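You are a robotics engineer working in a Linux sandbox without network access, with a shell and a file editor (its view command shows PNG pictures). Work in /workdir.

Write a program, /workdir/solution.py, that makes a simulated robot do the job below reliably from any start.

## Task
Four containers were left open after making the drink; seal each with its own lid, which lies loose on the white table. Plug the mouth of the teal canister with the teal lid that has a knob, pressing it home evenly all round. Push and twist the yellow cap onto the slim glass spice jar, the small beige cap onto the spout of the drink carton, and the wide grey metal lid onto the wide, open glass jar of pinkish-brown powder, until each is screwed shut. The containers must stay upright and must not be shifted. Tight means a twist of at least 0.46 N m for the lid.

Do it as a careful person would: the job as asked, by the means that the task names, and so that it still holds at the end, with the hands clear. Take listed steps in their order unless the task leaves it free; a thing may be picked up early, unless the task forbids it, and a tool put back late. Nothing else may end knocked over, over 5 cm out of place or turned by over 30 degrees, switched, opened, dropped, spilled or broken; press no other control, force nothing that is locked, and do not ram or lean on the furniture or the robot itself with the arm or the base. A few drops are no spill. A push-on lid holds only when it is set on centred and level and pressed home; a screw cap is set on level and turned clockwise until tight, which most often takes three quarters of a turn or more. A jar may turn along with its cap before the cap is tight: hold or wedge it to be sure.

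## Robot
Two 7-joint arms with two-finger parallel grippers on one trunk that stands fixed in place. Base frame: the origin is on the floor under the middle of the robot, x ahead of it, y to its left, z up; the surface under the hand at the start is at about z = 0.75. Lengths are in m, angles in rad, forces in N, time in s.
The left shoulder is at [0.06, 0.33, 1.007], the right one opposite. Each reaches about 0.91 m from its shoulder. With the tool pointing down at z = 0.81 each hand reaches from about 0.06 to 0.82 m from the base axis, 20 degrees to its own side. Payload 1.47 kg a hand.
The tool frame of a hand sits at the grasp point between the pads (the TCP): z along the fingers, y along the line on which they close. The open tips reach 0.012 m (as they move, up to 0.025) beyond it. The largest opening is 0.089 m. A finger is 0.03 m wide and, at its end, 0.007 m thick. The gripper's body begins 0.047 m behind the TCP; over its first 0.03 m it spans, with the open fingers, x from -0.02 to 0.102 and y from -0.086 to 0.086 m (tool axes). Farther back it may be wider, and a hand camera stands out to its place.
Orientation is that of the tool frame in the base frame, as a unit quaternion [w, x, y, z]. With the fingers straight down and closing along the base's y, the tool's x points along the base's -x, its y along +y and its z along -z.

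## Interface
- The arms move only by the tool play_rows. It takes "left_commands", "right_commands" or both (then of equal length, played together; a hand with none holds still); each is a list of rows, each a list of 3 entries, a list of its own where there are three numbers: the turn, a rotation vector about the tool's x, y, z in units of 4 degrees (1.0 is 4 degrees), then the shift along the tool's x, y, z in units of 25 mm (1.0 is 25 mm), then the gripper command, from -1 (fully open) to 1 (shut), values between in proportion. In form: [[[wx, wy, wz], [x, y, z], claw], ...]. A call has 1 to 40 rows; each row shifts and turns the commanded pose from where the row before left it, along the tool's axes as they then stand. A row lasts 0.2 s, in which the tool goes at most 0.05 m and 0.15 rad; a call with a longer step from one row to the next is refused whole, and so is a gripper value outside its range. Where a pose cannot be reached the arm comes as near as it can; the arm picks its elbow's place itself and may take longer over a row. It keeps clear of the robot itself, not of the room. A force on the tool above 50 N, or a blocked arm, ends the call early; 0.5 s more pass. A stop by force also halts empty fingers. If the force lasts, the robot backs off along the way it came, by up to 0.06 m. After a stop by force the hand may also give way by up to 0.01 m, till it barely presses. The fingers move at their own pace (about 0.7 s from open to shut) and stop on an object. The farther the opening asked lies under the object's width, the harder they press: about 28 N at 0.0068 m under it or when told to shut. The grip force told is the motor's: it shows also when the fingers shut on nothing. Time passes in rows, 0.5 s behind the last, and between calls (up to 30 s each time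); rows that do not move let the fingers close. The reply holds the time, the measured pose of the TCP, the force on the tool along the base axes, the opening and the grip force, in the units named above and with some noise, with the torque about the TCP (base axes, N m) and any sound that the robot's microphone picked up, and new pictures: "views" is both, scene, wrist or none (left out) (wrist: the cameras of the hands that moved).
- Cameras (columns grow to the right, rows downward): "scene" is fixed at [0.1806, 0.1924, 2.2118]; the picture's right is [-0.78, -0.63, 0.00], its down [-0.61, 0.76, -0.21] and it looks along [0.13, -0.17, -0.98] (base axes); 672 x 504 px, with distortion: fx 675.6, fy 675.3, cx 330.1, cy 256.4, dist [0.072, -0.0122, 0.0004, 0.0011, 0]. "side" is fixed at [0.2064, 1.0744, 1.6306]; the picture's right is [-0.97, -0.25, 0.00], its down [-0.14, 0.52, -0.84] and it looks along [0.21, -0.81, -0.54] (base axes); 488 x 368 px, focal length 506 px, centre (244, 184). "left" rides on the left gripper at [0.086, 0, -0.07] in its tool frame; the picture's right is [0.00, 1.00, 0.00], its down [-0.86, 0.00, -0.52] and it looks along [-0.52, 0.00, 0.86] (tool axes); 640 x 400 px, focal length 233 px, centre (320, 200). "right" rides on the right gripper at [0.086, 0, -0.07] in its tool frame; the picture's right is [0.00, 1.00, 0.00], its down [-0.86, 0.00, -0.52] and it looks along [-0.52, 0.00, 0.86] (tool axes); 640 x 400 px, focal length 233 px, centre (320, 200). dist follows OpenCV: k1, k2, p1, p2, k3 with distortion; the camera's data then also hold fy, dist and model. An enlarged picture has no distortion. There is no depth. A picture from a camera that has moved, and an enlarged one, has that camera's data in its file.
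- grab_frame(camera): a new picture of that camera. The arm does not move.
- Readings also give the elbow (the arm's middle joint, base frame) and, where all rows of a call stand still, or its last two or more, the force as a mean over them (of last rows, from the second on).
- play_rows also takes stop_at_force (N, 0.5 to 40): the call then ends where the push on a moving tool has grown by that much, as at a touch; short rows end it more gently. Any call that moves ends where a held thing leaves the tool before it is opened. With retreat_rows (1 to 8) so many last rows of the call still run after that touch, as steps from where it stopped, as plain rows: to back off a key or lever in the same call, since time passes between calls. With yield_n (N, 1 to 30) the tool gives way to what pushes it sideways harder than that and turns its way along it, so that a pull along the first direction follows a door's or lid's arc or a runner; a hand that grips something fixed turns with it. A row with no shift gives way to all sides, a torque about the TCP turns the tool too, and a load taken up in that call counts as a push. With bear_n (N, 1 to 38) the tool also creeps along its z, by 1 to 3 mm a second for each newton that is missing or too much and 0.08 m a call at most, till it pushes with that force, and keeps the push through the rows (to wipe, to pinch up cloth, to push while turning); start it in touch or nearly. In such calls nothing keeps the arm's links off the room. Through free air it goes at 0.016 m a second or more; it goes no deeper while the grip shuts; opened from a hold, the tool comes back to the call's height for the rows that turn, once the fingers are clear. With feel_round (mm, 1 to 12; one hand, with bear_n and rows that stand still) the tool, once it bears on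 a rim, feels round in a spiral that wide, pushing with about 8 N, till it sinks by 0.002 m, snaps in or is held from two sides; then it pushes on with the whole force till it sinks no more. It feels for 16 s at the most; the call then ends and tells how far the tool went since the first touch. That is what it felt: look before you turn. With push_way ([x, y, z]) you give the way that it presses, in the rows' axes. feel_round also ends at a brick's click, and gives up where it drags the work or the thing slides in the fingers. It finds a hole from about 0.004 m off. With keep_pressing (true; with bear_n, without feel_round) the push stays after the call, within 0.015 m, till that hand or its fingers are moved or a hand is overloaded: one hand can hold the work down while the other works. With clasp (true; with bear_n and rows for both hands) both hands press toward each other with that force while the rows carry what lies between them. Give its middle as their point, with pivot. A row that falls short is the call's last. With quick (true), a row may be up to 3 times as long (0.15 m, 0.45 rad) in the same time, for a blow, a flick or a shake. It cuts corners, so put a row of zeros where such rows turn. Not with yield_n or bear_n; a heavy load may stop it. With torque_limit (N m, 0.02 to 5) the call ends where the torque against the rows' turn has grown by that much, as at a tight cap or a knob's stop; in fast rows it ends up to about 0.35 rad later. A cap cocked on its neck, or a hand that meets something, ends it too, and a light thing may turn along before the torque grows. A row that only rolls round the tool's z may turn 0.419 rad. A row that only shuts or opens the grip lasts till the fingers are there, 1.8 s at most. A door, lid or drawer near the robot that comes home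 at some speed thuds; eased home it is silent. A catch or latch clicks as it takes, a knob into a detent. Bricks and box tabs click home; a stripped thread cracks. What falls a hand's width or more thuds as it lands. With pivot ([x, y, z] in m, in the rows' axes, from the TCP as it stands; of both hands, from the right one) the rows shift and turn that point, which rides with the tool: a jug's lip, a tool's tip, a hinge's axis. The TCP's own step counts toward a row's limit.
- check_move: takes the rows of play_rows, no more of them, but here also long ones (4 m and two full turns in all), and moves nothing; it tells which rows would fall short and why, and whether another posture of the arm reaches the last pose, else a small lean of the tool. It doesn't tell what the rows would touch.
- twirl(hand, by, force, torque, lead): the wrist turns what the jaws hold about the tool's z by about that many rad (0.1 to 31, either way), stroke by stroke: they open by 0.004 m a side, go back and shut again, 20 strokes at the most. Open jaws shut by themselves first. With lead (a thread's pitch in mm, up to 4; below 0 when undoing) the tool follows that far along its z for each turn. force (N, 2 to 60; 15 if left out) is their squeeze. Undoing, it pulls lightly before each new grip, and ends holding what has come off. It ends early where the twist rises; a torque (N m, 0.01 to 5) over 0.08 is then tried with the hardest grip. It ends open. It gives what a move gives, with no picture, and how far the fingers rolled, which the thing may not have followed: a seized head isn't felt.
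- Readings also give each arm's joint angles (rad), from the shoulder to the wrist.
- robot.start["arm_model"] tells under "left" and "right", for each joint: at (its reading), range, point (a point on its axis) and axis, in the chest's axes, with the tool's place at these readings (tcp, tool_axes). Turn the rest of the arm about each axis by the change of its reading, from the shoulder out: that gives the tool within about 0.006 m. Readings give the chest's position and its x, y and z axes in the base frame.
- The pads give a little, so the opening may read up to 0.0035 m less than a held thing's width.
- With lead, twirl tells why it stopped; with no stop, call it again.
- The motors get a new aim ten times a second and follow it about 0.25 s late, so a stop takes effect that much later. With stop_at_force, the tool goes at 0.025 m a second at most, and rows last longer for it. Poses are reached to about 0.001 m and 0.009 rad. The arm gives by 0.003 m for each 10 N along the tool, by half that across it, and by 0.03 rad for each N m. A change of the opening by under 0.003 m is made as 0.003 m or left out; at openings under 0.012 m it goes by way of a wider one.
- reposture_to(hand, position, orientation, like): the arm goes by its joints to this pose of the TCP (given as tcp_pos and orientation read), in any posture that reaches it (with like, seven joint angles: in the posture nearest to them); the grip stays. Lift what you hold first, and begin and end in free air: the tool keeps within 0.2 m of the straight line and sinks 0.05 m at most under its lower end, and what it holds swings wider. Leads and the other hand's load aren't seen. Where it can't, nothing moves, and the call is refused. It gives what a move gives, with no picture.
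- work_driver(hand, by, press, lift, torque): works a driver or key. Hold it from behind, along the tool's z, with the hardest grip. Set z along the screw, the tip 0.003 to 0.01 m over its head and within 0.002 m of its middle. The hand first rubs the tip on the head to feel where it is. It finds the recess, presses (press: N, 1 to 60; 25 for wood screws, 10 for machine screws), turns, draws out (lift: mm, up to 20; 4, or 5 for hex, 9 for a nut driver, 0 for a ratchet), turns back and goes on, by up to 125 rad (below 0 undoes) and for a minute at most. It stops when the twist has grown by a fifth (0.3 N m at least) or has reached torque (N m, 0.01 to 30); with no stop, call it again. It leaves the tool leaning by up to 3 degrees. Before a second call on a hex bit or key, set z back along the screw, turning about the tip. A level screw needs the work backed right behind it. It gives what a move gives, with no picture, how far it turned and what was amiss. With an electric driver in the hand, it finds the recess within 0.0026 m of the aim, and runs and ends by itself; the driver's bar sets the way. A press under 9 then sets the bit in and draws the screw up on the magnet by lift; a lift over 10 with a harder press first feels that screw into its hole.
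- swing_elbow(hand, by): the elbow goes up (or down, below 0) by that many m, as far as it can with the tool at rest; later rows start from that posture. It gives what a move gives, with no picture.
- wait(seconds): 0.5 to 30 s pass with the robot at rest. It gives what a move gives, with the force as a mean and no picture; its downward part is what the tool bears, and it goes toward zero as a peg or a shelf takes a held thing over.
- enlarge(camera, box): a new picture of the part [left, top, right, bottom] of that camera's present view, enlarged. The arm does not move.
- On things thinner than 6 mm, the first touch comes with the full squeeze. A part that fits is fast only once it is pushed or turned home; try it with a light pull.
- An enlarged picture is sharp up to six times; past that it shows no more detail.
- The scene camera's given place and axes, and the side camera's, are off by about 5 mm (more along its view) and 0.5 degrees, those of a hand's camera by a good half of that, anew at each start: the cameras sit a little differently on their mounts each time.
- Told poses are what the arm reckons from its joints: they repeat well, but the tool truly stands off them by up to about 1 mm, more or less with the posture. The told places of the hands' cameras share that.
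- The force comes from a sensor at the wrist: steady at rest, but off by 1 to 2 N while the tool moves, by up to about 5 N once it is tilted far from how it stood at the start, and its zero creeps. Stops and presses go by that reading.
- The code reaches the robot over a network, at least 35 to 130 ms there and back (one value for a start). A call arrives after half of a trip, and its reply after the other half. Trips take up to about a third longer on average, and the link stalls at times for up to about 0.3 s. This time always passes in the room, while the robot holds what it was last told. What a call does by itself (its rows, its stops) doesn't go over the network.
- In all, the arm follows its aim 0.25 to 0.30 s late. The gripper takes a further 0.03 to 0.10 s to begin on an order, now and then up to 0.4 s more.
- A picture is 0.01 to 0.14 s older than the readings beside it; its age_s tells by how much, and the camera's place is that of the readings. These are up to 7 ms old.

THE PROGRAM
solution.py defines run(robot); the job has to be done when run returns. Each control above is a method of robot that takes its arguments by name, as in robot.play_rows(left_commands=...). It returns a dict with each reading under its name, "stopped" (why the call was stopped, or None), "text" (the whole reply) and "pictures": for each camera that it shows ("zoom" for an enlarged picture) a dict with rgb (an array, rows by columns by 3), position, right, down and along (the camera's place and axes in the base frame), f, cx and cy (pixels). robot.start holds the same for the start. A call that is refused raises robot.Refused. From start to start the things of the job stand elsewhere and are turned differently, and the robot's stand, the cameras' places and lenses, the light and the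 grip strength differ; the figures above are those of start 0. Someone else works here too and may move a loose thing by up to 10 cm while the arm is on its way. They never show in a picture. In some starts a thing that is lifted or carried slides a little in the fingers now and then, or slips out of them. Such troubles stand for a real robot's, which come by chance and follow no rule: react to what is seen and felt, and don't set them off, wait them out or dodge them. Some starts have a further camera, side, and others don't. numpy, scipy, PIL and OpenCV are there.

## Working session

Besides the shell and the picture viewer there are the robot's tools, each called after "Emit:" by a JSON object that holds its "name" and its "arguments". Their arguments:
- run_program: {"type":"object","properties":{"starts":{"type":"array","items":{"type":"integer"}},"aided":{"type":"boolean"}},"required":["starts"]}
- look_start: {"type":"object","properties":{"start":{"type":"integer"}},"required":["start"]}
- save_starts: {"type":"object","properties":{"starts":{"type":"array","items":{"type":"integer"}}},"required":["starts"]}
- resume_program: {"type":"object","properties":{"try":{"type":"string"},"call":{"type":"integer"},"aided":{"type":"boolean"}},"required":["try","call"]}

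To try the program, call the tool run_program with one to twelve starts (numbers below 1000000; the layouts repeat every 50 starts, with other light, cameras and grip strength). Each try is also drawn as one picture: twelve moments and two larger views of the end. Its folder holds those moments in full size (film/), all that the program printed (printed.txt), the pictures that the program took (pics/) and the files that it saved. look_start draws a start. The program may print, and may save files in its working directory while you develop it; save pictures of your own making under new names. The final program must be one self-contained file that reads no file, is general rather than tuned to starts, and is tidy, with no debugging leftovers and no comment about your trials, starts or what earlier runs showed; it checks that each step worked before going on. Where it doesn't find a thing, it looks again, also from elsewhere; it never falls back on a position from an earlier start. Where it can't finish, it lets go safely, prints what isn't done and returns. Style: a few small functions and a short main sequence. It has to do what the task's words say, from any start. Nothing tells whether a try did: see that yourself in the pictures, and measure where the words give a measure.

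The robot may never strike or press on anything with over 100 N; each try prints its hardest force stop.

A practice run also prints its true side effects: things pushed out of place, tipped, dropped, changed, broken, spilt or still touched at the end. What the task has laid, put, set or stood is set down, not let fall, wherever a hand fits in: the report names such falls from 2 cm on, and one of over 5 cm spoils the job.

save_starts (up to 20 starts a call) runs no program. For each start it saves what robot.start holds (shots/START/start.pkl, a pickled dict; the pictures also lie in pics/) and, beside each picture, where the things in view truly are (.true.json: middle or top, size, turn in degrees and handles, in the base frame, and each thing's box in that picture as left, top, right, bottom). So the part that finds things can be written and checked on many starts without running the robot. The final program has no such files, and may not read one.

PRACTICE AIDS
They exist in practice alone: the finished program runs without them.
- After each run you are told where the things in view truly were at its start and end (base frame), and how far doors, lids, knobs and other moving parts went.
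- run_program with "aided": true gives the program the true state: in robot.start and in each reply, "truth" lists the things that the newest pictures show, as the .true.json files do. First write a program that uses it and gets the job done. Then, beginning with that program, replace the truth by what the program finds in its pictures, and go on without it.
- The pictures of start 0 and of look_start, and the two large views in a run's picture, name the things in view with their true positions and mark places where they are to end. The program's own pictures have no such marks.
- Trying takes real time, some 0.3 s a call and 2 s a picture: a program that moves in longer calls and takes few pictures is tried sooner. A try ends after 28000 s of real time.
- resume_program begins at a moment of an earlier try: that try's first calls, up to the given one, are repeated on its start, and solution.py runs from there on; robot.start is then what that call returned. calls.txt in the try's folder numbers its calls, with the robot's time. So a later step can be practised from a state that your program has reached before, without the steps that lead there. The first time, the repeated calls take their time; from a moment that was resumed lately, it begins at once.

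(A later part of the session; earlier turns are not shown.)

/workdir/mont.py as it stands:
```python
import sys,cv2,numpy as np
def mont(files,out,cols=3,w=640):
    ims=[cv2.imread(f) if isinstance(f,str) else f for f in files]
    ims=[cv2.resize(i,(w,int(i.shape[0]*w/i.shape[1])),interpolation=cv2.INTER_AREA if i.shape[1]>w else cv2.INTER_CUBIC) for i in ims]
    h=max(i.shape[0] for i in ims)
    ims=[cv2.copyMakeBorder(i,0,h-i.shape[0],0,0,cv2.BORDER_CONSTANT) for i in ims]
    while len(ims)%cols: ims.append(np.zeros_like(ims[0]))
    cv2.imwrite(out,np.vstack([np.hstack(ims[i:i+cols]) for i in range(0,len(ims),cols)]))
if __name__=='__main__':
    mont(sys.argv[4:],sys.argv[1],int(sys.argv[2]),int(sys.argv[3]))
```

View /workdir/v/a.png

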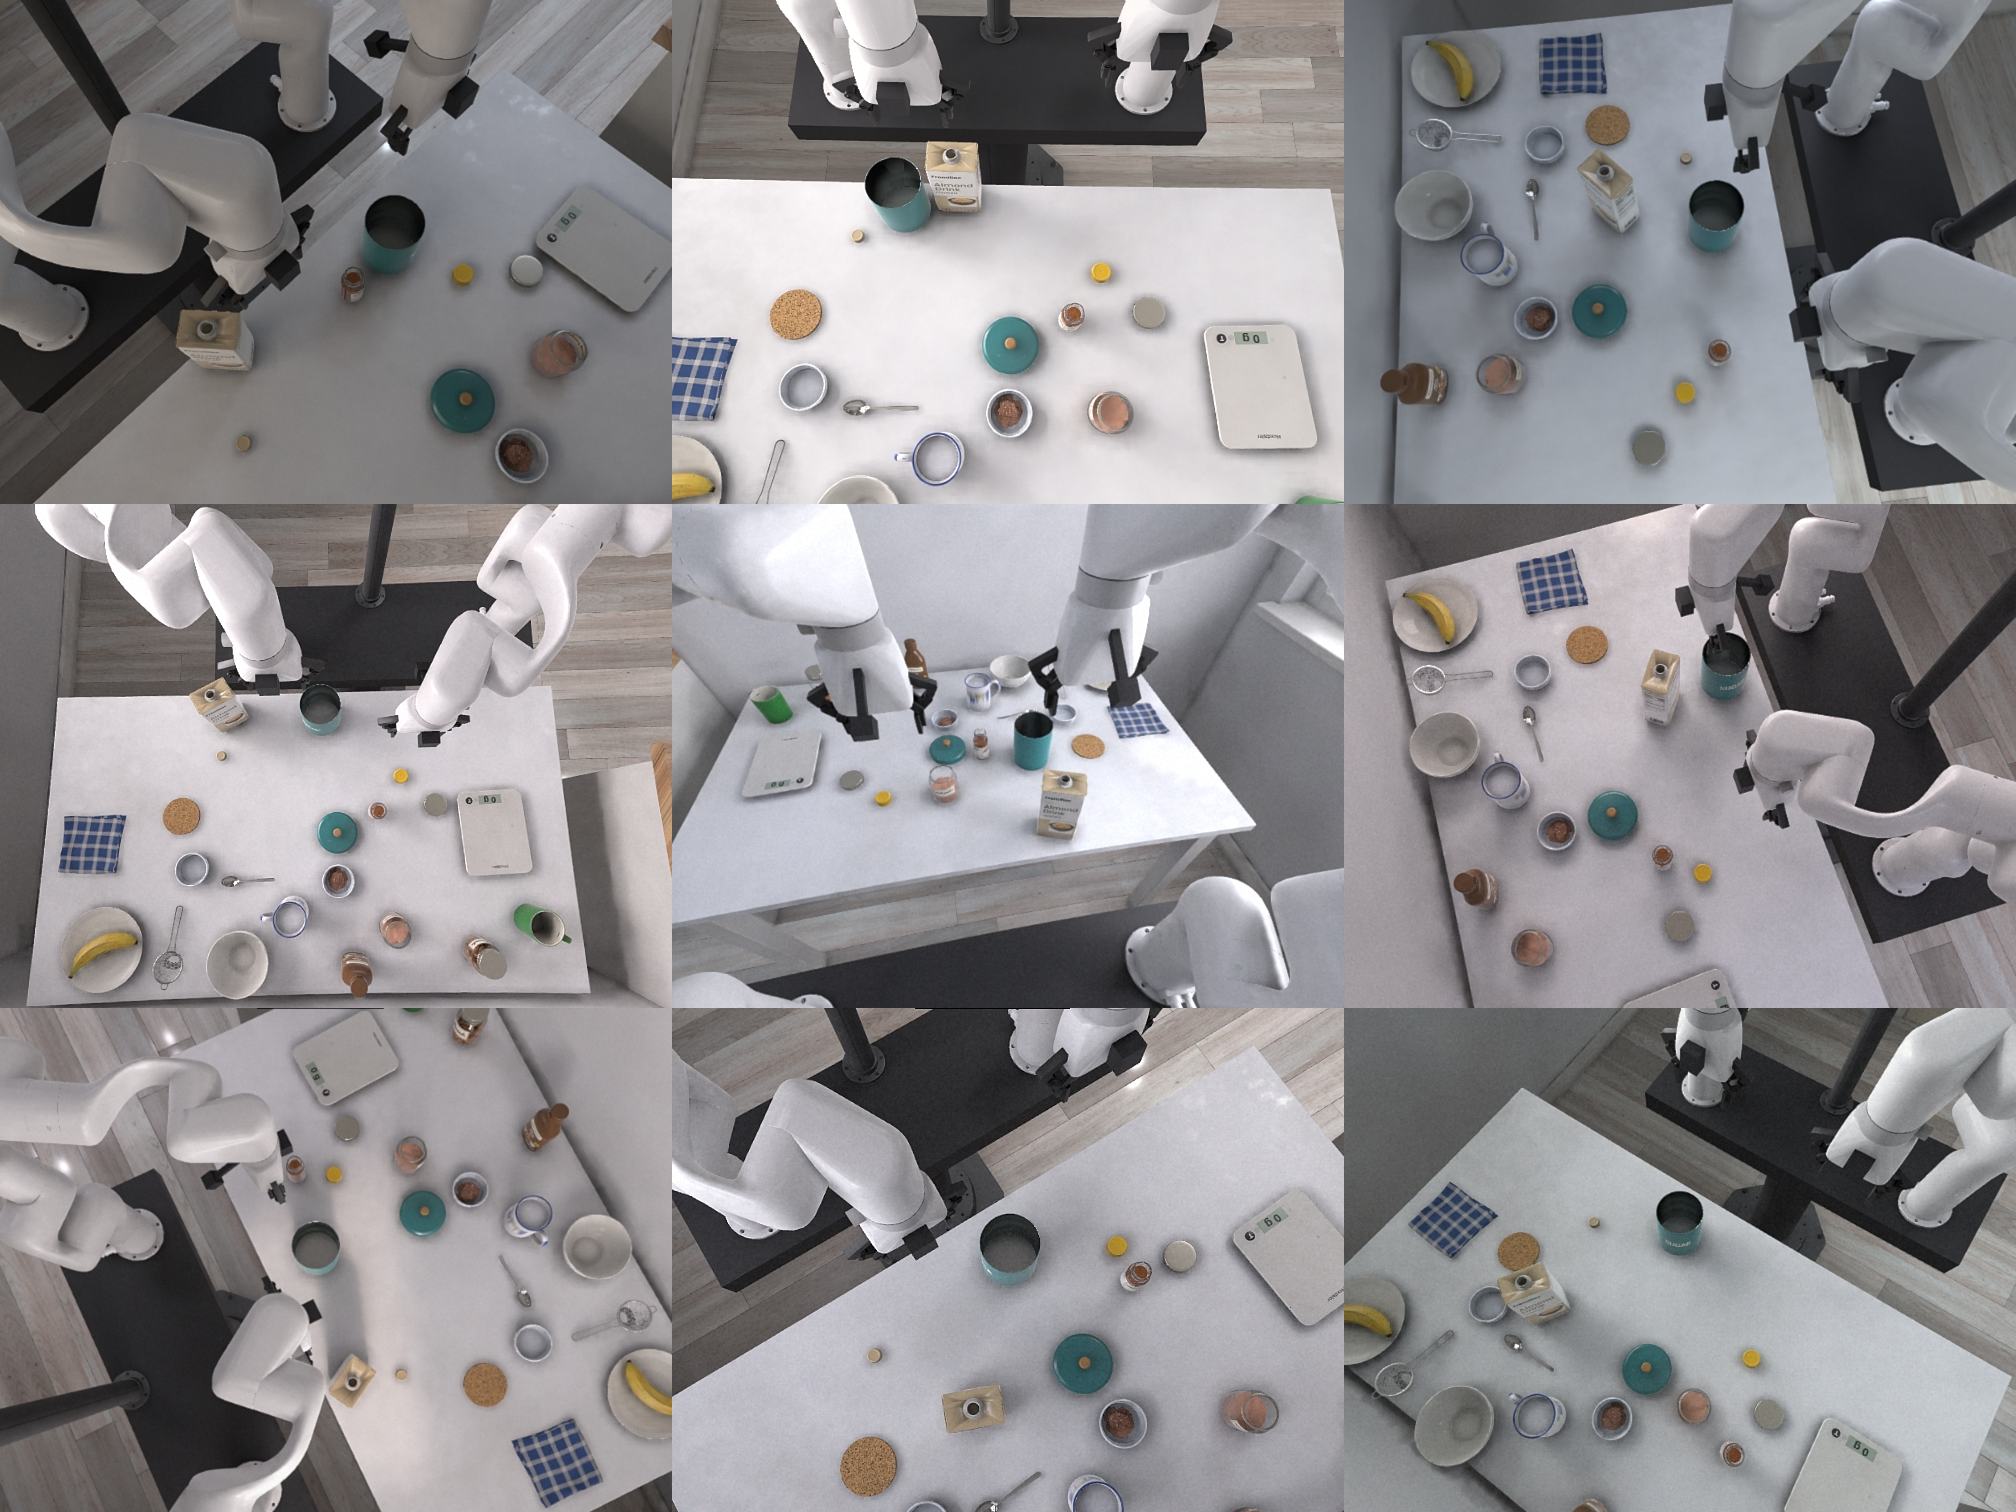

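View /workdir/v/b.png

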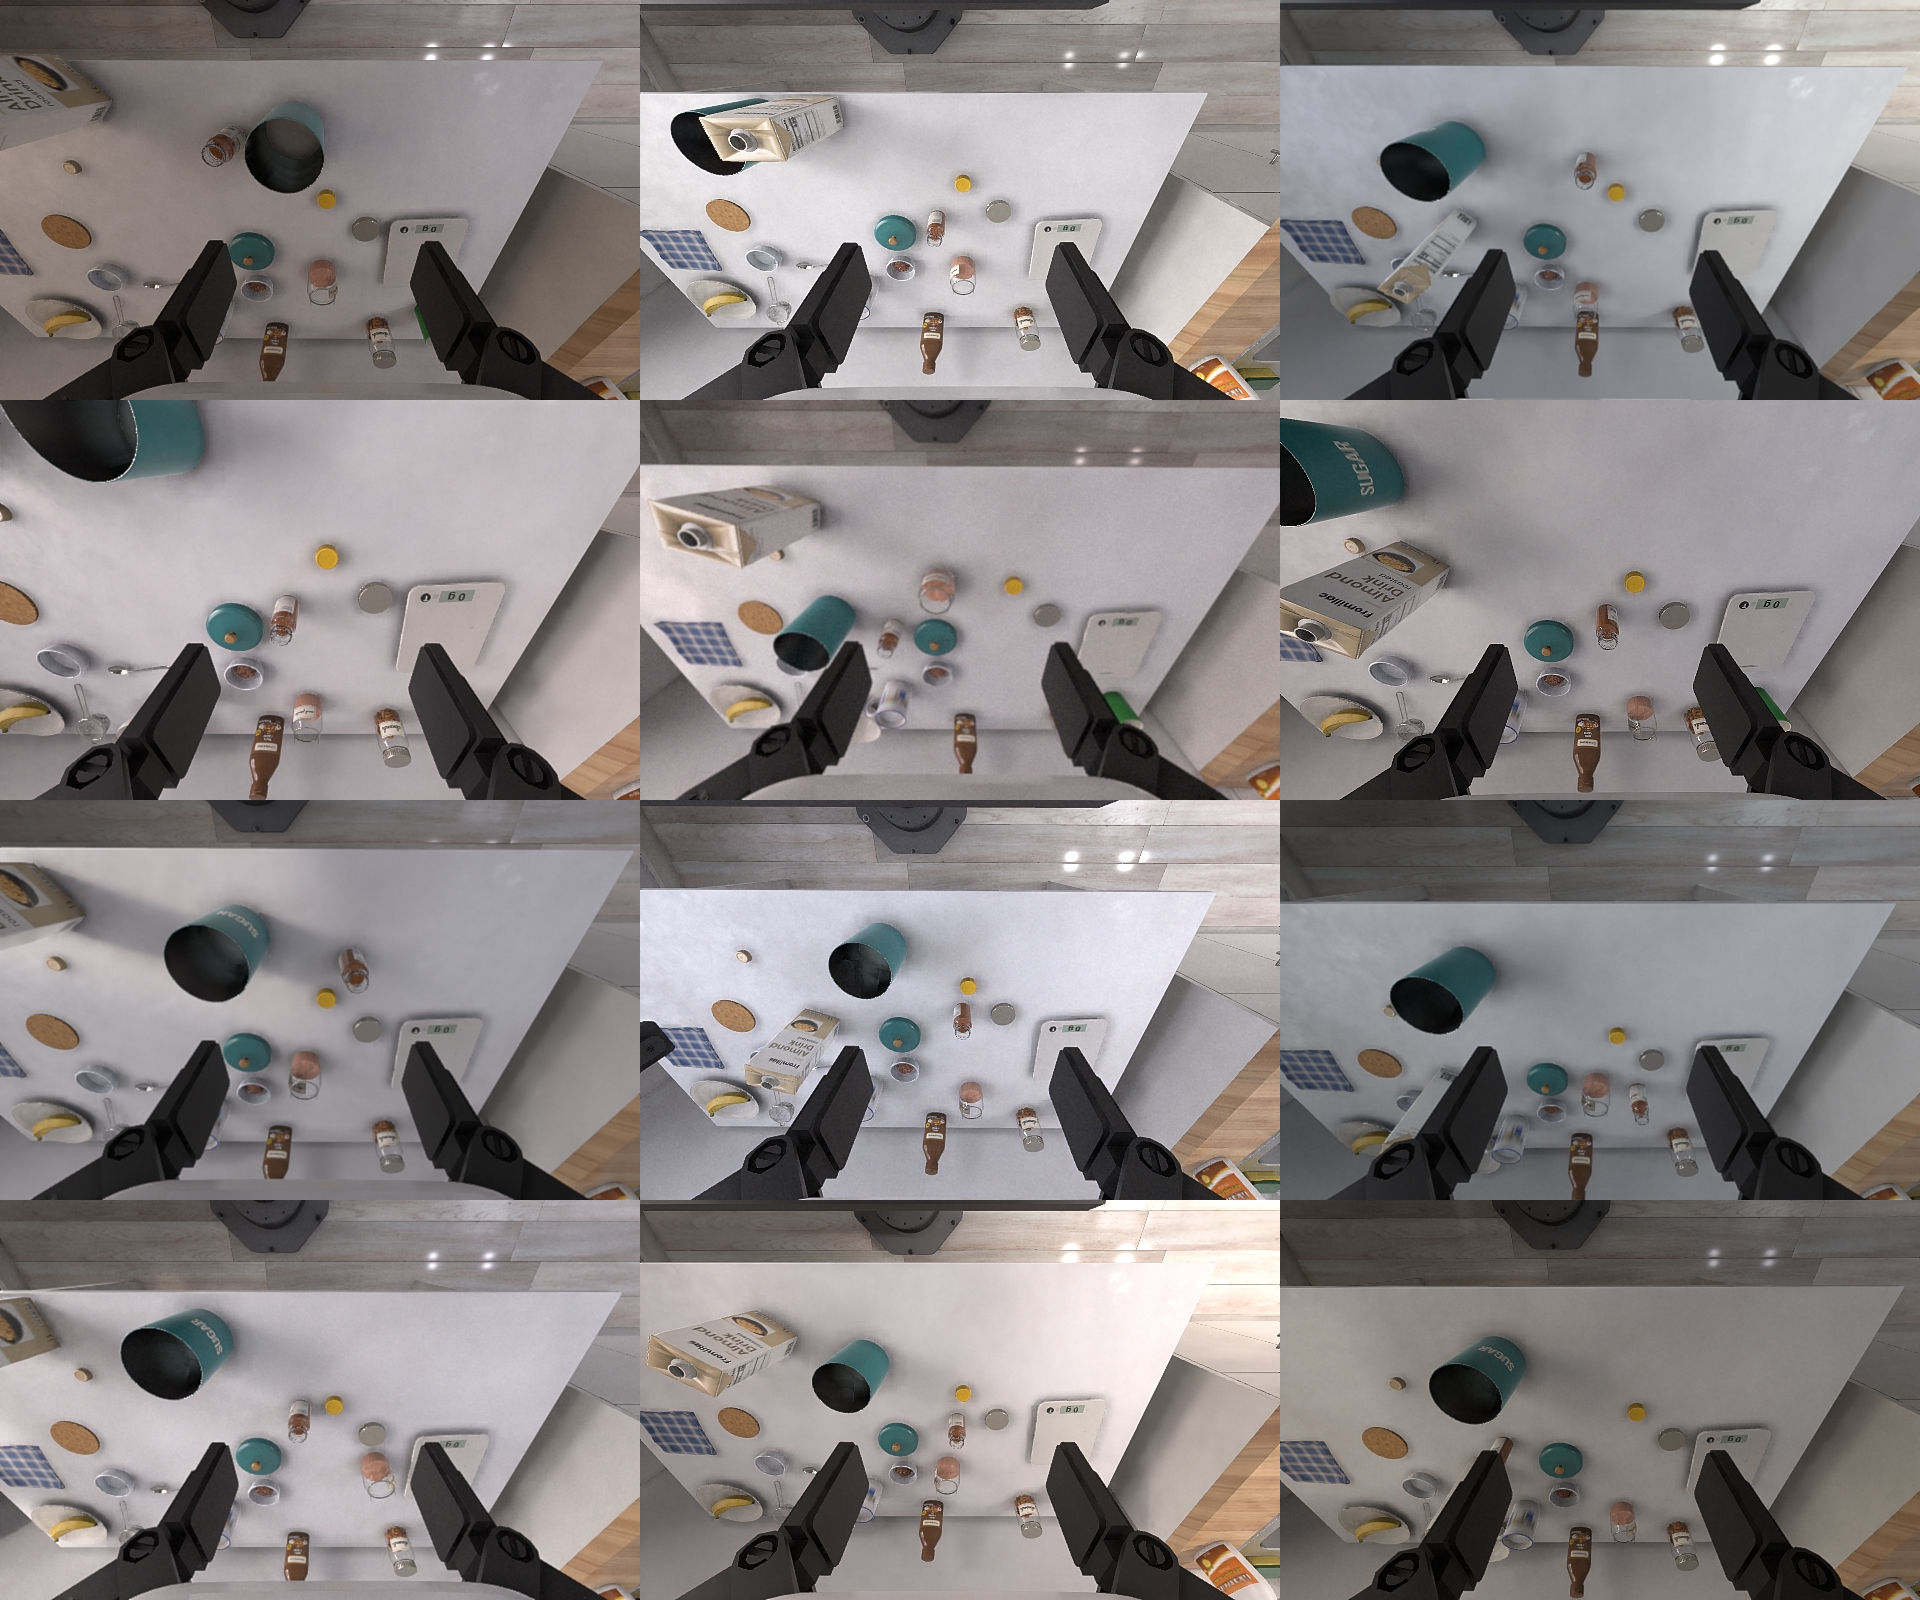

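```bash
cd /workdir; cat > tab.py <<'E'
import json,glob,pickle,sys,os
for s in sorted(int(x) for x in os.listdir('shots')):
    seen={}
    for f in glob.glob(f'shots/{s}/pics/*.true.json'):
        for t in json.load(open(f))['things']:
            seen[(t['name'],tuple(t.get('centre',t.get('top',()))))]=t
    st=pickle.load(open(f'shots/{s}/start.pkl','rb'))
    print(s,len(st['pictures']),st['left_tcp_pos'],st['right_tcp_pos'], st['pictures']['scene']['position'])
    o=[]
    for k,t in sorted(seen.items()):
        if 'size' not in t: print('   ??',t); continue
        o.append(f"{t['name'][:6]}{int(t['size'][0]*1000)}:{t['centre'][0]:.3f},{t['centre'][1]:.3f},{t['foot_top_z'][0]}"+(f",{t['yaw']:.0f}" if 'carton' in t['name'] else ''))
    print('    ',' '.join(o))
E
python3 tab.py
```

```text
0 4 [0.3629, 0.1474, 1.1785] [0.3515, -0.1725, 1.1401] [0.1806 0.1924 2.2118]
     almond90:0.264,-0.053,0.75,-117 canist106:0.563,-0.198,0.75 carob 72:0.785,0.100,0.75 lid27:0.345,-0.280,0.75 lid39:0.415,0.220,0.75 spice 43:0.280,0.123,0.75
1 4 [0.3843, 0.2577, 1.106] [0.3886, -0.0469, 1.0957] [ 0.616  -0.1534  1.793 ]
     almond90:0.344,-0.147,0.75,-139 canist106:0.412,0.208,0.75 carob 72:0.762,0.260,0.75 lid27:0.480,-0.232,0.75 lid39:0.550,0.268,0.75 lid61:0.630,0.358,0.75 spice 43:0.422,0.096,0.75
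2 4 [0.3291, 0.2123, 1.1773] [0.3769, -0.1058, 1.15] [0.7712 0.0327 1.7974]
     almond90:0.335,-0.072,0.75,89 canist106:0.361,-0.186,0.75 carob 72:0.764,0.221,0.75 lid27:0.424,-0.280,0.75 lid39:0.494,0.220,0.75 spice 43:0.593,0.155,0.75
3 4 [0.329, 0.212, 1.1532] [0.3796, -0.096, 1.1179] [0.5275 0.2933 1.8394]
     almond90:0.597,-0.148,0.75,130 canist106:0.397,-0.083,0.75 carob 72:0.840,0.169,0.75 lid27:0.430,-0.254,0.75 lid39:0.500,0.246,0.75 spice 43:0.427,0.182,0.75
4 4 [0.3879, 0.048, 1.0644] [0.3227, -0.222, 1.1853] [ 0.5856 -0.1245  1.8903]
   ?? {'name': 'kitchen scale tare button', 'centre': [0.522, 0.241, 0.769], 'handles': [[0.522, 0.241, 0.771]], 'moves': 'slides', 'axis': [0.0, 0.0, -1.0], 'now': -0.0, 'shut_open': [0.0, 0.002], 'box': [420, 193, 431, 202]}
     almond90:0.267,-0.412,0.75,-62 canist106:0.276,-0.153,0.75 carob 72:0.842,0.022,0.75 kitche170:0.605,0.300,0.75 lid39:0.450,0.063,0.75 lid61:0.530,0.153,0.75 lid112:0.600,-0.117,0.75 spice 43:0.546,-0.009,0.75
5 4 [0.379, 0.1004, 1.1442] [0.3395, -0.1954, 1.1862] [-0.0228 -0.0127  1.5007]
     almond90:0.370,-0.210,0.75,-108 canist106:0.611,-0.203,0.75 carob 72:0.522,0.055,0.75 lid39:0.529,0.220,0.75 spice 43:0.644,-0.059,0.75
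6 4 [0.3604, 0.1534, 1.0907] [0.3632, -0.1444, 1.1483] [0.5922 0.4012 2.2052]
     almond90:0.445,-0.179,0.75,55 canist106:0.289,-0.202,0.75 carob 72:0.854,0.263,0.75 lid27:0.406,-0.280,0.75 lid39:0.476,0.220,0.75 lid61:0.556,0.310,0.75 lid112:0.626,0.040,0.75 spice 43:0.549,0.167,0.75
7 4 [0.3978, 0.236, 1.0848] [0.3175, -0.0457, 1.142] [ 0.3676 -0.0918  2.1613]
   ?? {'name': 'kitchen scale tare button', 'centre': [0.622, 0.44, 0.769], 'handles': [[0.622, 0.44, 0.771]], 'moves': 'slides', 'axis': [0.0, 0.0, -1.0], 'now': -0.0, 'shut_open': [0.0, 0.002], 'box': [411, 227, 420, 234]}
     almond90:0.370,-0.197,0.75,-152 canist106:0.429,0.097,0.75 carob 72:0.729,0.206,0.75 lid39:0.550,0.251,0.75 lid61:0.630,0.341,0.75 spice 43:0.470,0.294,0.75
8 4 [0.3356, 0.2021, 1.1784] [0.3776, -0.1025, 1.1035] [ 0.6208 -0.1128  1.9006]
     almond90:0.616,-0.164,0.75,68 canist106:0.413,0.032,0.75 carob 72:0.874,0.236,0.75 lid27:0.434,-0.280,0.75 lid39:0.504,0.220,0.75 spice 43:0.573,0.207,0.75
9 4 [0.3703, 0.1265, 1.117] [0.3536, -0.1682, 1.1357] [0.8485 0.1085 1.7784]
     almond90:0.801,-0.284,0.75,-33 canist106:0.478,-0.133,0.75 carob 72:0.800,0.119,0.75 lid39:0.639,0.170,0.75 spice 43:0.830,0.232,0.75
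10 4 [0.342, 0.1913, 1.1068] [0.3642, -0.1436, 1.1154] [ 0.6141 -0.1384  1.8236]
     almond90:0.352,-0.326,0.75,-177 canist106:0.378,-0.023,0.75 carob 72:0.690,0.325,0.75 lid27:0.449,-0.280,0.75 lid39:0.519,0.220,0.75 lid61:0.599,0.310,0.75 spice 43:0.528,0.149,0.75
11 4 [0.3296, 0.2107, 1.1917] [0.3756, -0.1113, 1.153] [0.7647 0.0588 1.8322]
     almond90:0.383,-0.194,0.75,52 canist106:0.449,-0.004,0.75 carob 72:0.779,0.176,0.75 lid27:0.459,-0.280,0.75 spice 43:0.611,0.205,0.75
12 4 [0.3445, 0.1845, 1.1214] [0.3716, -0.1221, 1.1124] [ 0.6902 -0.0441  2.2107]
     almond90:0.739,-0.122,0.75,-12 canist106:0.435,-0.016,0.75 carob 72:0.904,0.248,0.75 lid27:0.480,-0.236,0.75 lid39:0.550,0.264,0.75 spice 43:0.643,-0.049,0.75
13 4 [0.361, 0.1519, 1.1923] [0.375, -0.1138, 1.1052] [-0.0315 -0.0182  1.4911]
     almond90:0.726,-0.273,0.75,-25 canist106:0.492,-0.129,0.75 carob 72:0.750,0.271,0.75 lid27:0.468,-0.330,0.75 spice 43:0.477,0.118,0.75
14 4 [0.3472, 0.1811, 1.1462] [0.3752, -0.1112, 1.1672] [-3.1000e-02  1.1000e-03  1.4891e+00]
     almond90:0.597,-0.121,0.75,5 canist106:0.369,-0.117,0.75 carob 72:0.674,0.381,0.75 lid27:0.427,-0.230,0.75 lid39:0.497,0.270,0.75 spice 43:0.358,0.090,0.75
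15 4 [0.346, 0.1831, 1.1306] [0.3698, -0.1277, 1.1649] [ 0.6319 -0.0653  1.8658]
     almond90:0.447,-0.372,0.75,-77 canist106:0.376,-0.030,0.75 carob 72:0.728,0.155,0.75 lid39:0.584,0.220,0.75 spice 43:0.847,0.168,0.75
16 4 [0.3748, 0.2715, 1.1007] [0.3884, -0.0503, 1.0904] [-0.0283  0.0135  1.4936]
   ?? {'name': 'kitchen scale tare button', 'centre': [0.522, 0.441, 0.769], 'handles': [[0.522, 0.441, 0.771]], 'moves': 'slides', 'axis': [0.0, 0.0, -1.0], 'now': -0.0, 'shut_open': [0.0, 0.002], 'box': [398, 193, 408, 202]}
     almond90:0.372,-0.162,0.75,9 canist106:0.381,-0.007,0.75 carob 72:0.806,0.233,0.75 lid27:0.380,-0.231,0.75 lid39:0.450,0.269,0.75 lid61:0.530,0.359,0.75 lid112:0.600,0.089,0.75 spice 43:0.643,0.334,0.75
17 4 [0.3777, 0.1038, 1.1206] [0.3538, -0.1676, 1.1907] [0.6686 0.2087 1.7783]
     almond90:0.440,-0.181,0.75,-19 canist106:0.354,-0.051,0.75 carob 72:0.768,0.123,0.75 lid39:0.580,0.170,0.75 spice 43:0.631,-0.102,0.75
18 4 [0.3502, 0.175, 1.1477] [0.3531, -0.17, 1.1544] [ 0.5779 -0.2579  1.7901]
     almond90:0.614,-0.264,0.75,-18 canist106:0.447,0.029,0.75 carob 72:0.808,0.157,0.75 lid27:0.473,-0.280,0.75 lid39:0.543,0.220,0.75 spice 43:0.450,-0.089,0.75
19 4 [0.3729, 0.1202, 1.1155] [0.3418, -0.1917, 1.1604] [0.5579 0.2438 1.8209]
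   ?? {'name': 'kitchen scale tare button', 'centre': [0.522, 0.341, 0.769], 'handles': [[0.522, 0.341, 0.771]], 'moves': 'slides', 'axis': [0.0, 0.0, -1.0], 'now': -0.0, 'shut_open': [0.0, 0.002], 'box': [424, 188, 434, 196]}
     almond90:0.660,-0.272,0.75,-151 canist106:0.468,-0.084,0.75 carob 72:0.817,0.100,0.75 lid39:0.479,0.120,0.75 lid61:0.559,0.210,0.75 spice 43:0.452,0.061,0.75
```

Emit:
{"name": "save_starts", "arguments": {"starts": [20,21,22,23,24,25,26,27,28,29,30,31,32,33,34]}}

```text
shots/20: start.pkl, pics/000_scene.true.json, pics/000_right.true.json, pics/000_left.true.json, pics/000_side.true.json
shots/21: start.pkl, pics/000_scene.true.json, pics/000_right.true.json, pics/000_left.true.json, pics/000_side.true.json
shots/22: start.pkl, pics/000_scene.true.json, pics/000_right.true.json, pics/000_left.true.json, pics/000_side.true.json
shots/23: start.pkl, pics/000_scene.true.json, pics/000_right.true.json, pics/000_left.true.json, pics/000_side.true.json
shots/24: start.pkl, pics/000_scene.true.json, pics/000_right.true.json, pics/000_left.true.json, pics/000_side.true.json
shots/25: start.pkl, pics/000_scene.true.json, pics/000_right.true.json, pics/000_left.true.json, pics/000_side.true.json
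shots/26: start.pkl, pics/000_scene.true.json, pics/000_right.true.json, pics/000_left.true.json, pics/000_side.true.json
shots/27: start.pkl, pics/000_scene.true.json, pics/000_right.true.json, pics/000_left.true.json, pics/000_side.true.json
shots/28: start.pkl, pics/000_scene.true.json, pics/000_right.true.json, pics/000_left.true.json, pics/000_side.true.json
shots/29: start.pkl, pics/000_scene.true.json, pics/000_right.true.json, pics/000_left.true.json, pics/000_side.true.json
shots/30: start.pkl, pics/000_scene.true.json, pics/000_right.true.json, pics/000_left.true.json, pics/000_side.true.json
shots/31: start.pkl, pics/000_scene.true.json, pics/000_right.true.json, pics/000_left.true.json, pics/000_side.true.json
shots/32: start.pkl, pics/000_scene.true.json, pics/000_right.true.json, pics/000_left.true.json, pics/000_side.true.json
shots/33: start.pkl, pics/000_scene.true.json, pics/000_right.true.json, pics/000_left.true.json, pics/000_side.true.json
shots/34: start.pkl, pics/000_scene.true.json, pics/000_right.true.json, pics/000_left.true.json, pics/000_side.true.json
```

```bash
cd /workdir; cat > tab2.py <<'E'
import json,glob,pickle,sys,os,numpy as np
for s in sorted(int(x) for x in os.listdir('shots')):
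    seen={}
    for f in glob.glob(f'shots/{s}/pics/*.true.json'):
        for t in json.load(open(f))['things']:
            if 'size' in t: seen[t['name'][:6]+str(int(t['size'][0]*1000))]=t
    st=pickle.load(open(f'shots/{s}/start.pkl','rb'))
    o=[]
    for k in ['canist106','spice 43','almond90','carob 72']:
        t=seen.get(k)
        if not t: o.append('-'); continue
        c=t['centre']
        o.append(f"{k[:5]} {c[0]:.2f},{c[1]:+.2f} L{np.hypot(c[0]-.06,c[1]-.33):.2f} R{np.hypot(c[0]-.06,c[1]+.33):.2f} |")
    off=None
    for k,b in [('lid39',(0,0)),('lid27',(-.07,-.5)),('lid61',(.08,.09))]:
        if k in seen: off=np.array(seen[k]['centre'][:2])-b
    print(s,len(st['pictures']),' '.join(o),off, [k for k in seen if k[:3] not in('lid','can','spi','alm','car')])
E
python3 tab2.py
```

```text
0 4 canis 0.56,-0.20 L0.73 R0.52 | spice 0.28,+0.12 L0.30 R0.50 | almon 0.26,-0.05 L0.43 R0.34 | carob 0.79,+0.10 L0.76 R0.84 | [0.415 0.22 ] []
1 4 canis 0.41,+0.21 L0.37 R0.64 | spice 0.42,+0.10 L0.43 R0.56 | almon 0.34,-0.15 L0.56 R0.34 | carob 0.76,+0.26 L0.71 R0.92 | [0.55  0.268] []
2 4 canis 0.36,-0.19 L0.60 R0.33 | spice 0.59,+0.15 L0.56 R0.72 | almon 0.34,-0.07 L0.49 R0.38 | carob 0.76,+0.22 L0.71 R0.89 | [0.494 0.22 ] []
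3 4 canis 0.40,-0.08 L0.53 R0.42 | spice 0.43,+0.18 L0.40 R0.63 | almon 0.60,-0.15 L0.72 R0.57 | carob 0.84,+0.17 L0.80 R0.93 | [0.5   0.246] []
4 4 canis 0.28,-0.15 L0.53 R0.28 | spice 0.55,-0.01 L0.59 R0.58 | almon 0.27,-0.41 L0.77 R0.22 | carob 0.84,+0.02 L0.84 R0.86 | [0.45  0.063] ['kitche170']
5 4 canis 0.61,-0.20 L0.77 R0.57 | spice 0.64,-0.06 L0.70 R0.64 | almon 0.37,-0.21 L0.62 R0.33 | carob 0.52,+0.06 L0.54 R0.60 | [0.529 0.22 ] []
6 4 canis 0.29,-0.20 L0.58 R0.26 | spice 0.55,+0.17 L0.52 R0.70 | almon 0.45,-0.18 L0.64 R0.41 | carob 0.85,+0.26 L0.80 R0.99 | [0.476 0.22 ] []
7 4 canis 0.43,+0.10 L0.44 R0.56 | spice 0.47,+0.29 L0.41 R0.75 | almon 0.37,-0.20 L0.61 R0.34 | carob 0.73,+0.21 L0.68 R0.86 | [0.55  0.251] []
8 4 canis 0.41,+0.03 L0.46 R0.51 | spice 0.57,+0.21 L0.53 R0.74 | almon 0.62,-0.16 L0.74 R0.58 | carob 0.87,+0.24 L0.82 R0.99 | [0.504 0.22 ] []
9 4 canis 0.48,-0.13 L0.62 R0.46 | spice 0.83,+0.23 L0.78 R0.95 | almon 0.80,-0.28 L0.96 R0.74 | carob 0.80,+0.12 L0.77 R0.87 | [0.639 0.17 ] []
10 4 canis 0.38,-0.02 L0.48 R0.44 | spice 0.53,+0.15 L0.50 R0.67 | almon 0.35,-0.33 L0.72 R0.29 | carob 0.69,+0.33 L0.63 R0.91 | [0.519 0.22 ] []
11 4 canis 0.45,-0.00 L0.51 R0.51 | spice 0.61,+0.20 L0.57 R0.77 | almon 0.38,-0.19 L0.62 R0.35 | carob 0.78,+0.18 L0.74 R0.88 | [0.529 0.22 ] []
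12 4 canis 0.43,-0.02 L0.51 R0.49 | spice 0.64,-0.05 L0.70 R0.65 | almon 0.74,-0.12 L0.82 R0.71 | carob 0.90,+0.25 L0.85 R1.02 | [0.55  0.264] []
13 4 canis 0.49,-0.13 L0.63 R0.48 | spice 0.48,+0.12 L0.47 R0.61 | almon 0.73,-0.27 L0.90 R0.67 | carob 0.75,+0.27 L0.69 R0.92 | [0.538 0.17 ] []
14 4 canis 0.37,-0.12 L0.54 R0.38 | spice 0.36,+0.09 L0.38 R0.51 | almon 0.60,-0.12 L0.70 R0.58 | carob 0.67,+0.38 L0.62 R0.94 | [0.497 0.27 ] []
15 4 canis 0.38,-0.03 L0.48 R0.44 | spice 0.85,+0.17 L0.80 R0.93 | almon 0.45,-0.37 L0.80 R0.39 | carob 0.73,+0.15 L0.69 R0.83 | [0.584 0.22 ] []
16 4 canis 0.38,-0.01 L0.47 R0.46 | spice 0.64,+0.33 L0.58 R0.88 | almon 0.37,-0.16 L0.58 R0.35 | carob 0.81,+0.23 L0.75 R0.93 | [0.45  0.269] []
17 4 canis 0.35,-0.05 L0.48 R0.41 | spice 0.63,-0.10 L0.72 R0.61 | almon 0.44,-0.18 L0.64 R0.41 | carob 0.77,+0.12 L0.74 R0.84 | [0.58 0.17] []
18 4 canis 0.45,+0.03 L0.49 R0.53 | spice 0.45,-0.09 L0.57 R0.46 | almon 0.61,-0.26 L0.81 R0.56 | carob 0.81,+0.16 L0.77 R0.89 | [0.543 0.22 ] []
19 4 canis 0.47,-0.08 L0.58 R0.48 | spice 0.45,+0.06 L0.48 R0.55 | almon 0.66,-0.27 L0.85 R0.60 | carob 0.82,+0.10 L0.79 R0.87 | [0.479 0.12 ] []
20 4 canis 0.59,+0.07 L0.59 R0.66 | spice 0.67,+0.23 L0.62 R0.83 | almon 0.57,-0.15 L0.70 R0.54 | carob 0.80,+0.30 L0.74 R0.97 | [0.6   0.264] []
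21 4 canis 0.38,-0.17 L0.60 R0.36 | spice 0.53,+0.15 L0.50 R0.67 | almon 0.34,-0.31 L0.70 R0.29 | carob 0.69,+0.24 L0.64 R0.86 | [0.505 0.22 ] []
22 4 canis 0.31,-0.12 L0.52 R0.32 | spice 0.32,+0.11 L0.34 R0.51 | almon 0.42,-0.42 L0.83 R0.37 | carob 0.86,+0.18 L0.81 R0.95 | [0.47 0.22] []
23 4 canis 0.35,-0.01 L0.45 R0.43 | spice 0.33,+0.19 L0.31 R0.59 | almon 0.44,-0.15 L0.61 R0.42 | carob 0.84,+0.28 L0.79 R0.99 | [0.45  0.243] []
24 4 canis 0.48,+0.02 L0.52 R0.54 | spice 0.41,+0.17 L0.39 R0.61 | almon 0.40,-0.24 L0.67 R0.35 | carob 0.85,+0.20 L0.80 R0.95 | None []
25 4 canis 0.37,+0.08 L0.40 R0.51 | spice 0.55,-0.06 L0.62 R0.56 | almon 0.54,-0.23 L0.73 R0.49 | carob 0.80,+0.17 L0.75 R0.89 | [0.482 0.22 ] []
26 4 canis 0.46,+0.02 L0.51 R0.53 | spice 0.73,+0.21 L0.68 R0.86 | almon 0.39,-0.26 L0.68 R0.34 | carob 0.79,+0.34 L0.73 R0.99 | None []
27 4 canis 0.70,-0.15 L0.80 R0.67 | spice 0.54,+0.30 L0.48 R0.79 | almon 0.37,-0.15 L0.57 R0.36 | carob 0.74,+0.26 L0.69 R0.90 | [0.55  0.209] []
28 4 canis 0.41,-0.04 L0.51 R0.45 | spice 0.54,+0.20 L0.50 R0.71 | almon 0.61,-0.11 L0.71 R0.59 | carob 0.88,+0.24 L0.83 R1.00 | [0.525 0.27 ] []
29 4 canis 0.33,+0.11 L0.35 R0.52 | spice 0.77,+0.20 L0.73 R0.89 | almon 0.37,-0.03 L0.47 R0.43 | carob 0.93,+0.32 L0.87 R1.09 | [0.537 0.27 ] []
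30 4 canis 0.39,-0.12 L0.56 R0.39 | spice 0.37,+0.31 L0.31 R0.71 | almon 0.46,-0.36 L0.80 R0.40 | carob 0.75,+0.33 L0.69 R0.95 | [0.469 0.27 ] ['coaste100']
31 4 canis 0.25,+0.01 L0.37 R0.39 | spice 0.63,+0.27 L0.57 R0.83 | almon 0.54,-0.15 L0.68 R0.51 | carob 0.84,+0.20 L0.79 R0.94 | [0.45  0.252] []
32 4 canis 0.41,-0.10 L0.55 R0.42 | spice 0.54,+0.04 L0.56 R0.60 | almon 0.51,-0.36 L0.82 R0.45 | carob 0.79,+0.20 L0.74 R0.90 | [0.543 0.27 ] []
33 4 canis 0.48,-0.12 L0.62 R0.47 | spice 0.63,+0.07 L0.62 R0.69 | almon 0.66,-0.27 L0.84 R0.60 | carob 0.91,+0.30 L0.85 R1.06 | [0.6   0.216] []
34 4 canis 0.33,-0.11 L0.52 R0.34 | spice 0.54,+0.03 L0.56 R0.60 | almon 0.58,-0.23 L0.76 R0.53 | carob 0.62,+0.22 L0.57 R0.79 | [0.5   0.248] []
```

```bash
cd /workdir
cat > x0.py <<'E'
import numpy as np, cv2, pickle
from scipy.spatial.transform import Rotation as Rot
np.set_printoptions(precision=4,suppress=True,linewidth=160)
UP=np.array([0,0,1.])
DOWN=np.diag([-1.,1,-1])
def rz(a): return Rot.from_rotvec([0,0,a]).as_matrix()
def ry(a): return Rot.from_rotvec([0,a,0]).as_matrix()
def tool(yaw=0,lean=0,spin=0): return rz(yaw)@ry(-lean)@DOWN@rz(spin)
class Bot:
    def __init__(s,robot):
        s.r=robot; s.last=robot.start; s.grip={'left':-1,'right':-1}; s.truth={}
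        s.note(robot.start)
    def note(s,o):
        if 'left_tcp_pos' in o: s.last=o
        for t in o.get('truth',[]) or []:
            if 'size' in t:
                n=t['name'].split()[0]
                if n=='lid': n={27:'beige',39:'yellow',61:'grey',112:'teal'}.get(int(round(t['size'][0]*1000)),'lid?')
                s.truth[n]=t
        return o
    def pose(s,h):
        q=s.last[h+'_orientation']
        return np.array(s.last[h+'_tcp_pos']),Rot.from_quat([q[1],q[2],q[3],q[0]]).as_matrix()
    def rows(s,h,p1,R1,step=.04,turn=.14,n=None):
        p0,R0=s.pose(h)
        w=Rot.from_matrix(R0.T@R1).as_rotvec(); d=np.asarray(p1)-p0
        n=n or max(1,int(np.ceil(max(np.linalg.norm(d)/step,np.linalg.norm(w)/turn))))
        return [[list(w/n/np.radians(4)),list((R0@Rot.from_rotvec(w*i/n).as_matrix()).T@d/n/.025),s.grip[h]] for i in range(n)]
    def play(s,h,rows,**k):
        for i in range(0,len(rows),40):
            o=s.note(s.r.play_rows(**{h+'_commands':rows[i:i+40]},**k))
            if o['stopped']: print('STOP',o['stopped']); break
        return o
    def go(s,h,p,R=None,step=.04,turn=.14,**k):
        if R is None: R=s.pose(h)[1]
        o=s.play(h,s.rows(h,p,R,step,turn),**k)
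        p1,R1=s.pose(h)
        print('go',h,np.asarray(p),'err',(p1-p)*1000,'rot',Rot.from_matrix(R1@R.T).as_rotvec(),'q',np.array(o[h+'_joint angles']))
        return o
    def jaw(s,h,w,n=1):
        s.grip[h]=float(np.clip(1-2*w/.089,-1,1))
        return s.play(h,[[[0,0,0],[0,0,0],s.grip[h]]]*n)
    def show(s,h,tag=''):
        o=s.last
        print(tag,'t',o['time_s'],'p',np.array(o[h+'_tcp_pos']),'F',np.array(o[h+'_wrist_force']),'T',np.array(o[h+'_ft_torque']),'w',o[h+'_gripper_width'],o[h+'_grip_force'],'stop',o['stopped'])
    def extra(s,o):
        print('   TEXT:',[l for l in o['text'].split('\n') if not l.startswith(('left_','right_','chest','time_s'))])
def project(pic,P):
    d=np.asarray(P)-pic['position']
    z=d@pic['along']
    return np.stack([pic['cx']+pic['f']*(d@pic['right'])/z,pic['cy']+pic['f']*(d@pic['down'])/z],-1)
def zoom(b,cam,pic,P,rad):
    u,v=project(pic,P); r=rad*pic['f']/((np.asarray(P)-pic['position'])@pic['along'])
    H,W=pic['rgb'].shape[:2]
    o=b.r.enlarge(camera=cam,box=[int(max(0,u-r)),int(max(0,v-r)),int(min(W,u+r)),int(min(H,v+r))])
    return o
E
cat > e1.py <<'E'
def run(robot):
    b=Bot(robot)
    print(robot.start.get('truth'))
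    y=np.array([.5,.248,.76])
    T={'yellow':y,'grey':y+[.08,.09,0],'teal':y+[.15,-.18,0.01],'beige':y+[-.07,-.5,0],'can':[.33,-.11,.885],'spice':[.54,.03,.85],'carob':[.62,.22,.853],'almond':[.58,-.23,.953]}
    for k in ['spice','carob','canister','almond']:
        t=b.truth[k]; T[k[:3] if k=='canister' else k]=np.array(t['centre'][:2]+[t['foot_top_z'][1]])
    b.go('right',[.3,-.45,1.15],tool())
    for h,names in (('left',['yellow','grey','carob','teal','spice']),('right',['beige','can','almond'])):
        for n in names:
            P=np.array(T[n]); p,R=b.pose(h)
            b.go(h,[P[0],P[1],1.05],tool())
            o=b.go(h,P+[0,0,.07],tool(),views='wrist')
            pic=o['pictures'][h]
            z=zoom(b,h,pic,P,{'teal':.07,'can':.07,'almond':.06,'carob':.05,'grey':.045}.get(n,.03))
            print(n,{k:(v if k!='rgb' else v.shape) for k,v in z['pictures']['zoom'].items()},list(z))
            b.go(h,[P[0],P[1],1.05],tool())
        if h=='left':
            b.go('left',[.3,.45,1.15],tool())
            pic=robot.grab_frame(camera='side')['pictures']['side']
            for n in T: zoom(b,'side',pic,np.array(T[n])-[0,0,.02*(T[n][2]>.8)],.07 if n in('teal','can') else .05)
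E
cat x0.py e1.py > solution.py
```

```text
(no output)
```

Emit:
{"name": "run_program", "arguments": {"starts": [34], "aided": true}}

```text
start 34: the program ran to its end; ended at 53 s after 43 calls; force stops 0; side effects: none; picture: runs/003_start34/film.png
truly, at the start (base frame, m): canister middle [0.325, -0.114, 0.817], turned 30.0 degrees; spice jar middle [0.538, 0.032, 0.8], turned -133.0 degrees; almond drink carton middle [0.583, -0.228, 0.851], turned -40.0 degrees; carob jar middle [0.619, 0.222, 0.801], turned -34.0 degrees; lid middle [0.43, -0.252, 0.755], turned -90.0 degrees; lid middle [0.5, 0.248, 0.759], turned -90.0 degrees
truly, at the end (base frame, m): canister middle [0.325, -0.114, 0.817], turned 30.0 degrees; spice jar middle [0.538, 0.032, 0.8], turned -133.0 degrees; almond drink carton middle [0.583, -0.228, 0.851], turned -40.0 degrees; carob jar middle [0.619, 0.222, 0.801], turned -34.0 degrees; coaster middle [0.595, -0.357, 0.753], turned -78.0 degrees; lid middle [0.43, -0.252, 0.755], turned -90.0 degrees; small dish middle [0.735, -0.317, 0.763], turned -90.0 degrees; teaspoon middle [0.77, -0.172, 0.757], turned -90.0 degrees; painted mug middle [0.85, -0.07, 0.801], turned -90.0 degrees; lid middle [0.65, 0.068, 0.772], turned -90.0 degrees
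truly, parts that move: kitchen scale tare button slides from 0 (shut) to 2 (open) mm: -0 at the start, -0 to -0 on the way, -0 at the end; syrup bottle flip lid turns from 0 (shut) to 150 (open) degrees: -0 at the start, -0 to -0 on the way, -0 at the end
es']
go left [0.538 0.032 1.05 ] err [-0.9 -0.4 -0.2] rot [ 0.002 -0.002 -0.004] q [ 2.8   -0.977 -1.435  1.349 -1.007  1.806 -2.032]
go left [0.3  0.45 1.15] err [ 0.1 -1.3  0. ] rot [-0.002  0.     0.004] q [ 1.592 -1.401 -0.487  1.934 -0.777  2.424 -2.276]
go right [ 0.43  -0.252  1.05 ] err [-0.2 -0.1 -0.4] rot [-0.004  0.004 -0.002] q [ 1.22  -0.534 -0.796  2.128 -0.377  1.421 -2.58 ]
go right [ 0.43  -0.252  0.83 ] err [ 0.9  1.2 -0.1] rot [ 0.004 -0.004  0.004] q [ 1.433 -0.185 -1.241  2.55  -0.279  0.668 -2.728]
beige {'position': array([ 0.3452, -0.2502,  0.8985]), 'right': array([-0.0049,  1.    ,  0.0039]), 'down': array([0.8532, 0.0021, 0.5215]), 'along': array([ 0.5215,  0.0058, -0.8532]), 'f': 1082.3, 'cx': 343.3, 'cy': 200.0, 'age_s': 0.018, 'rgb': (400, 640, 3)} ['stopped', 'text', '4.65 times; it has an f, cx and cy of its own', 'truth', 'pictures']
go right [ 0.43  -0.252  1.05 ] err [-0.5 -0.7  1. ] rot [ 0.    -0.006  0.002] q [ 1.216 -0.548 -0.789  2.136 -0.387  1.417 -2.578]
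go right [ 0.325 -0.114  1.05 ] err [1.6 0.9 0.6] rot [0.002 0.004 0.   ] q [ 1.293 -0.532 -0.476  2.232 -0.234  1.396 -2.225]
go right [ 0.325 -0.114  0.955] err [-0.5 -1.4 -0.7] rot [0.    0.006 0.   ] q [ 1.292 -0.501 -0.548  2.48  -0.279  1.117 -2.217]
can {'position': array([ 0.2398, -0.1142,  1.0235]), 'right': array([-0.0006,  1.    ,  0.0008]), 'down': array([0.8576, 0.0001, 0.5142]), 'along': array([ 0.5142,  0.0009, -0.8576]), 'f': 463.1, 'cx': 320.0, 'cy': 195.0, 'age_s': 0.038, 'rgb': (400, 640, 3)} ['stopped', 'text', '1.99 times; it has an f, cx and cy of its own', 'truth', 'pictures']
go right [ 0.325 -0.114  1.05 ] err [-0.1  0.9  0.3] rot [ 0.    -0.004 -0.002] q [ 1.312 -0.545 -0.485  2.241 -0.25   1.395 -2.206]
go right [ 0.583 -0.228  1.05 ] err [-1.2  0.3  0. ] rot [ 0.002 -0.004 -0.002] q [ 0.85   0.236 -0.754  1.581  0.164  1.386 -3.06 ]
go right [ 0.583 -0.228  1.023] err [0.1 0.  0.2] rot [-0.006  0.006 -0.002] q [ 0.843  0.251 -0.74   1.637  0.166  1.326 -3.063]
almond {'position': array([ 0.4984, -0.226 ,  1.0926]), 'right': array([ 0.0011,  1.    , -0.0063]), 'down': array([0.858 , 0.0023, 0.5137]), 'along': array([ 0.5137, -0.006 , -0.8579]), 'f': 544.3, 'cx': 323.5, 'cy': 198.8, 'age_s': 0.03, 'rgb': (400, 640, 3)} ['stopped', 'text', '2.34 times; it has an f, cx and cy of its own', 'truth', 'pictures']
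go right [ 0.583 -0.228  1.05 ] err [ 0.6 -0.6 -0.1] rot [ 0.    -0.002 -0.002] q [ 0.829  0.239 -0.735  1.574  0.162  1.389 -3.061]
```

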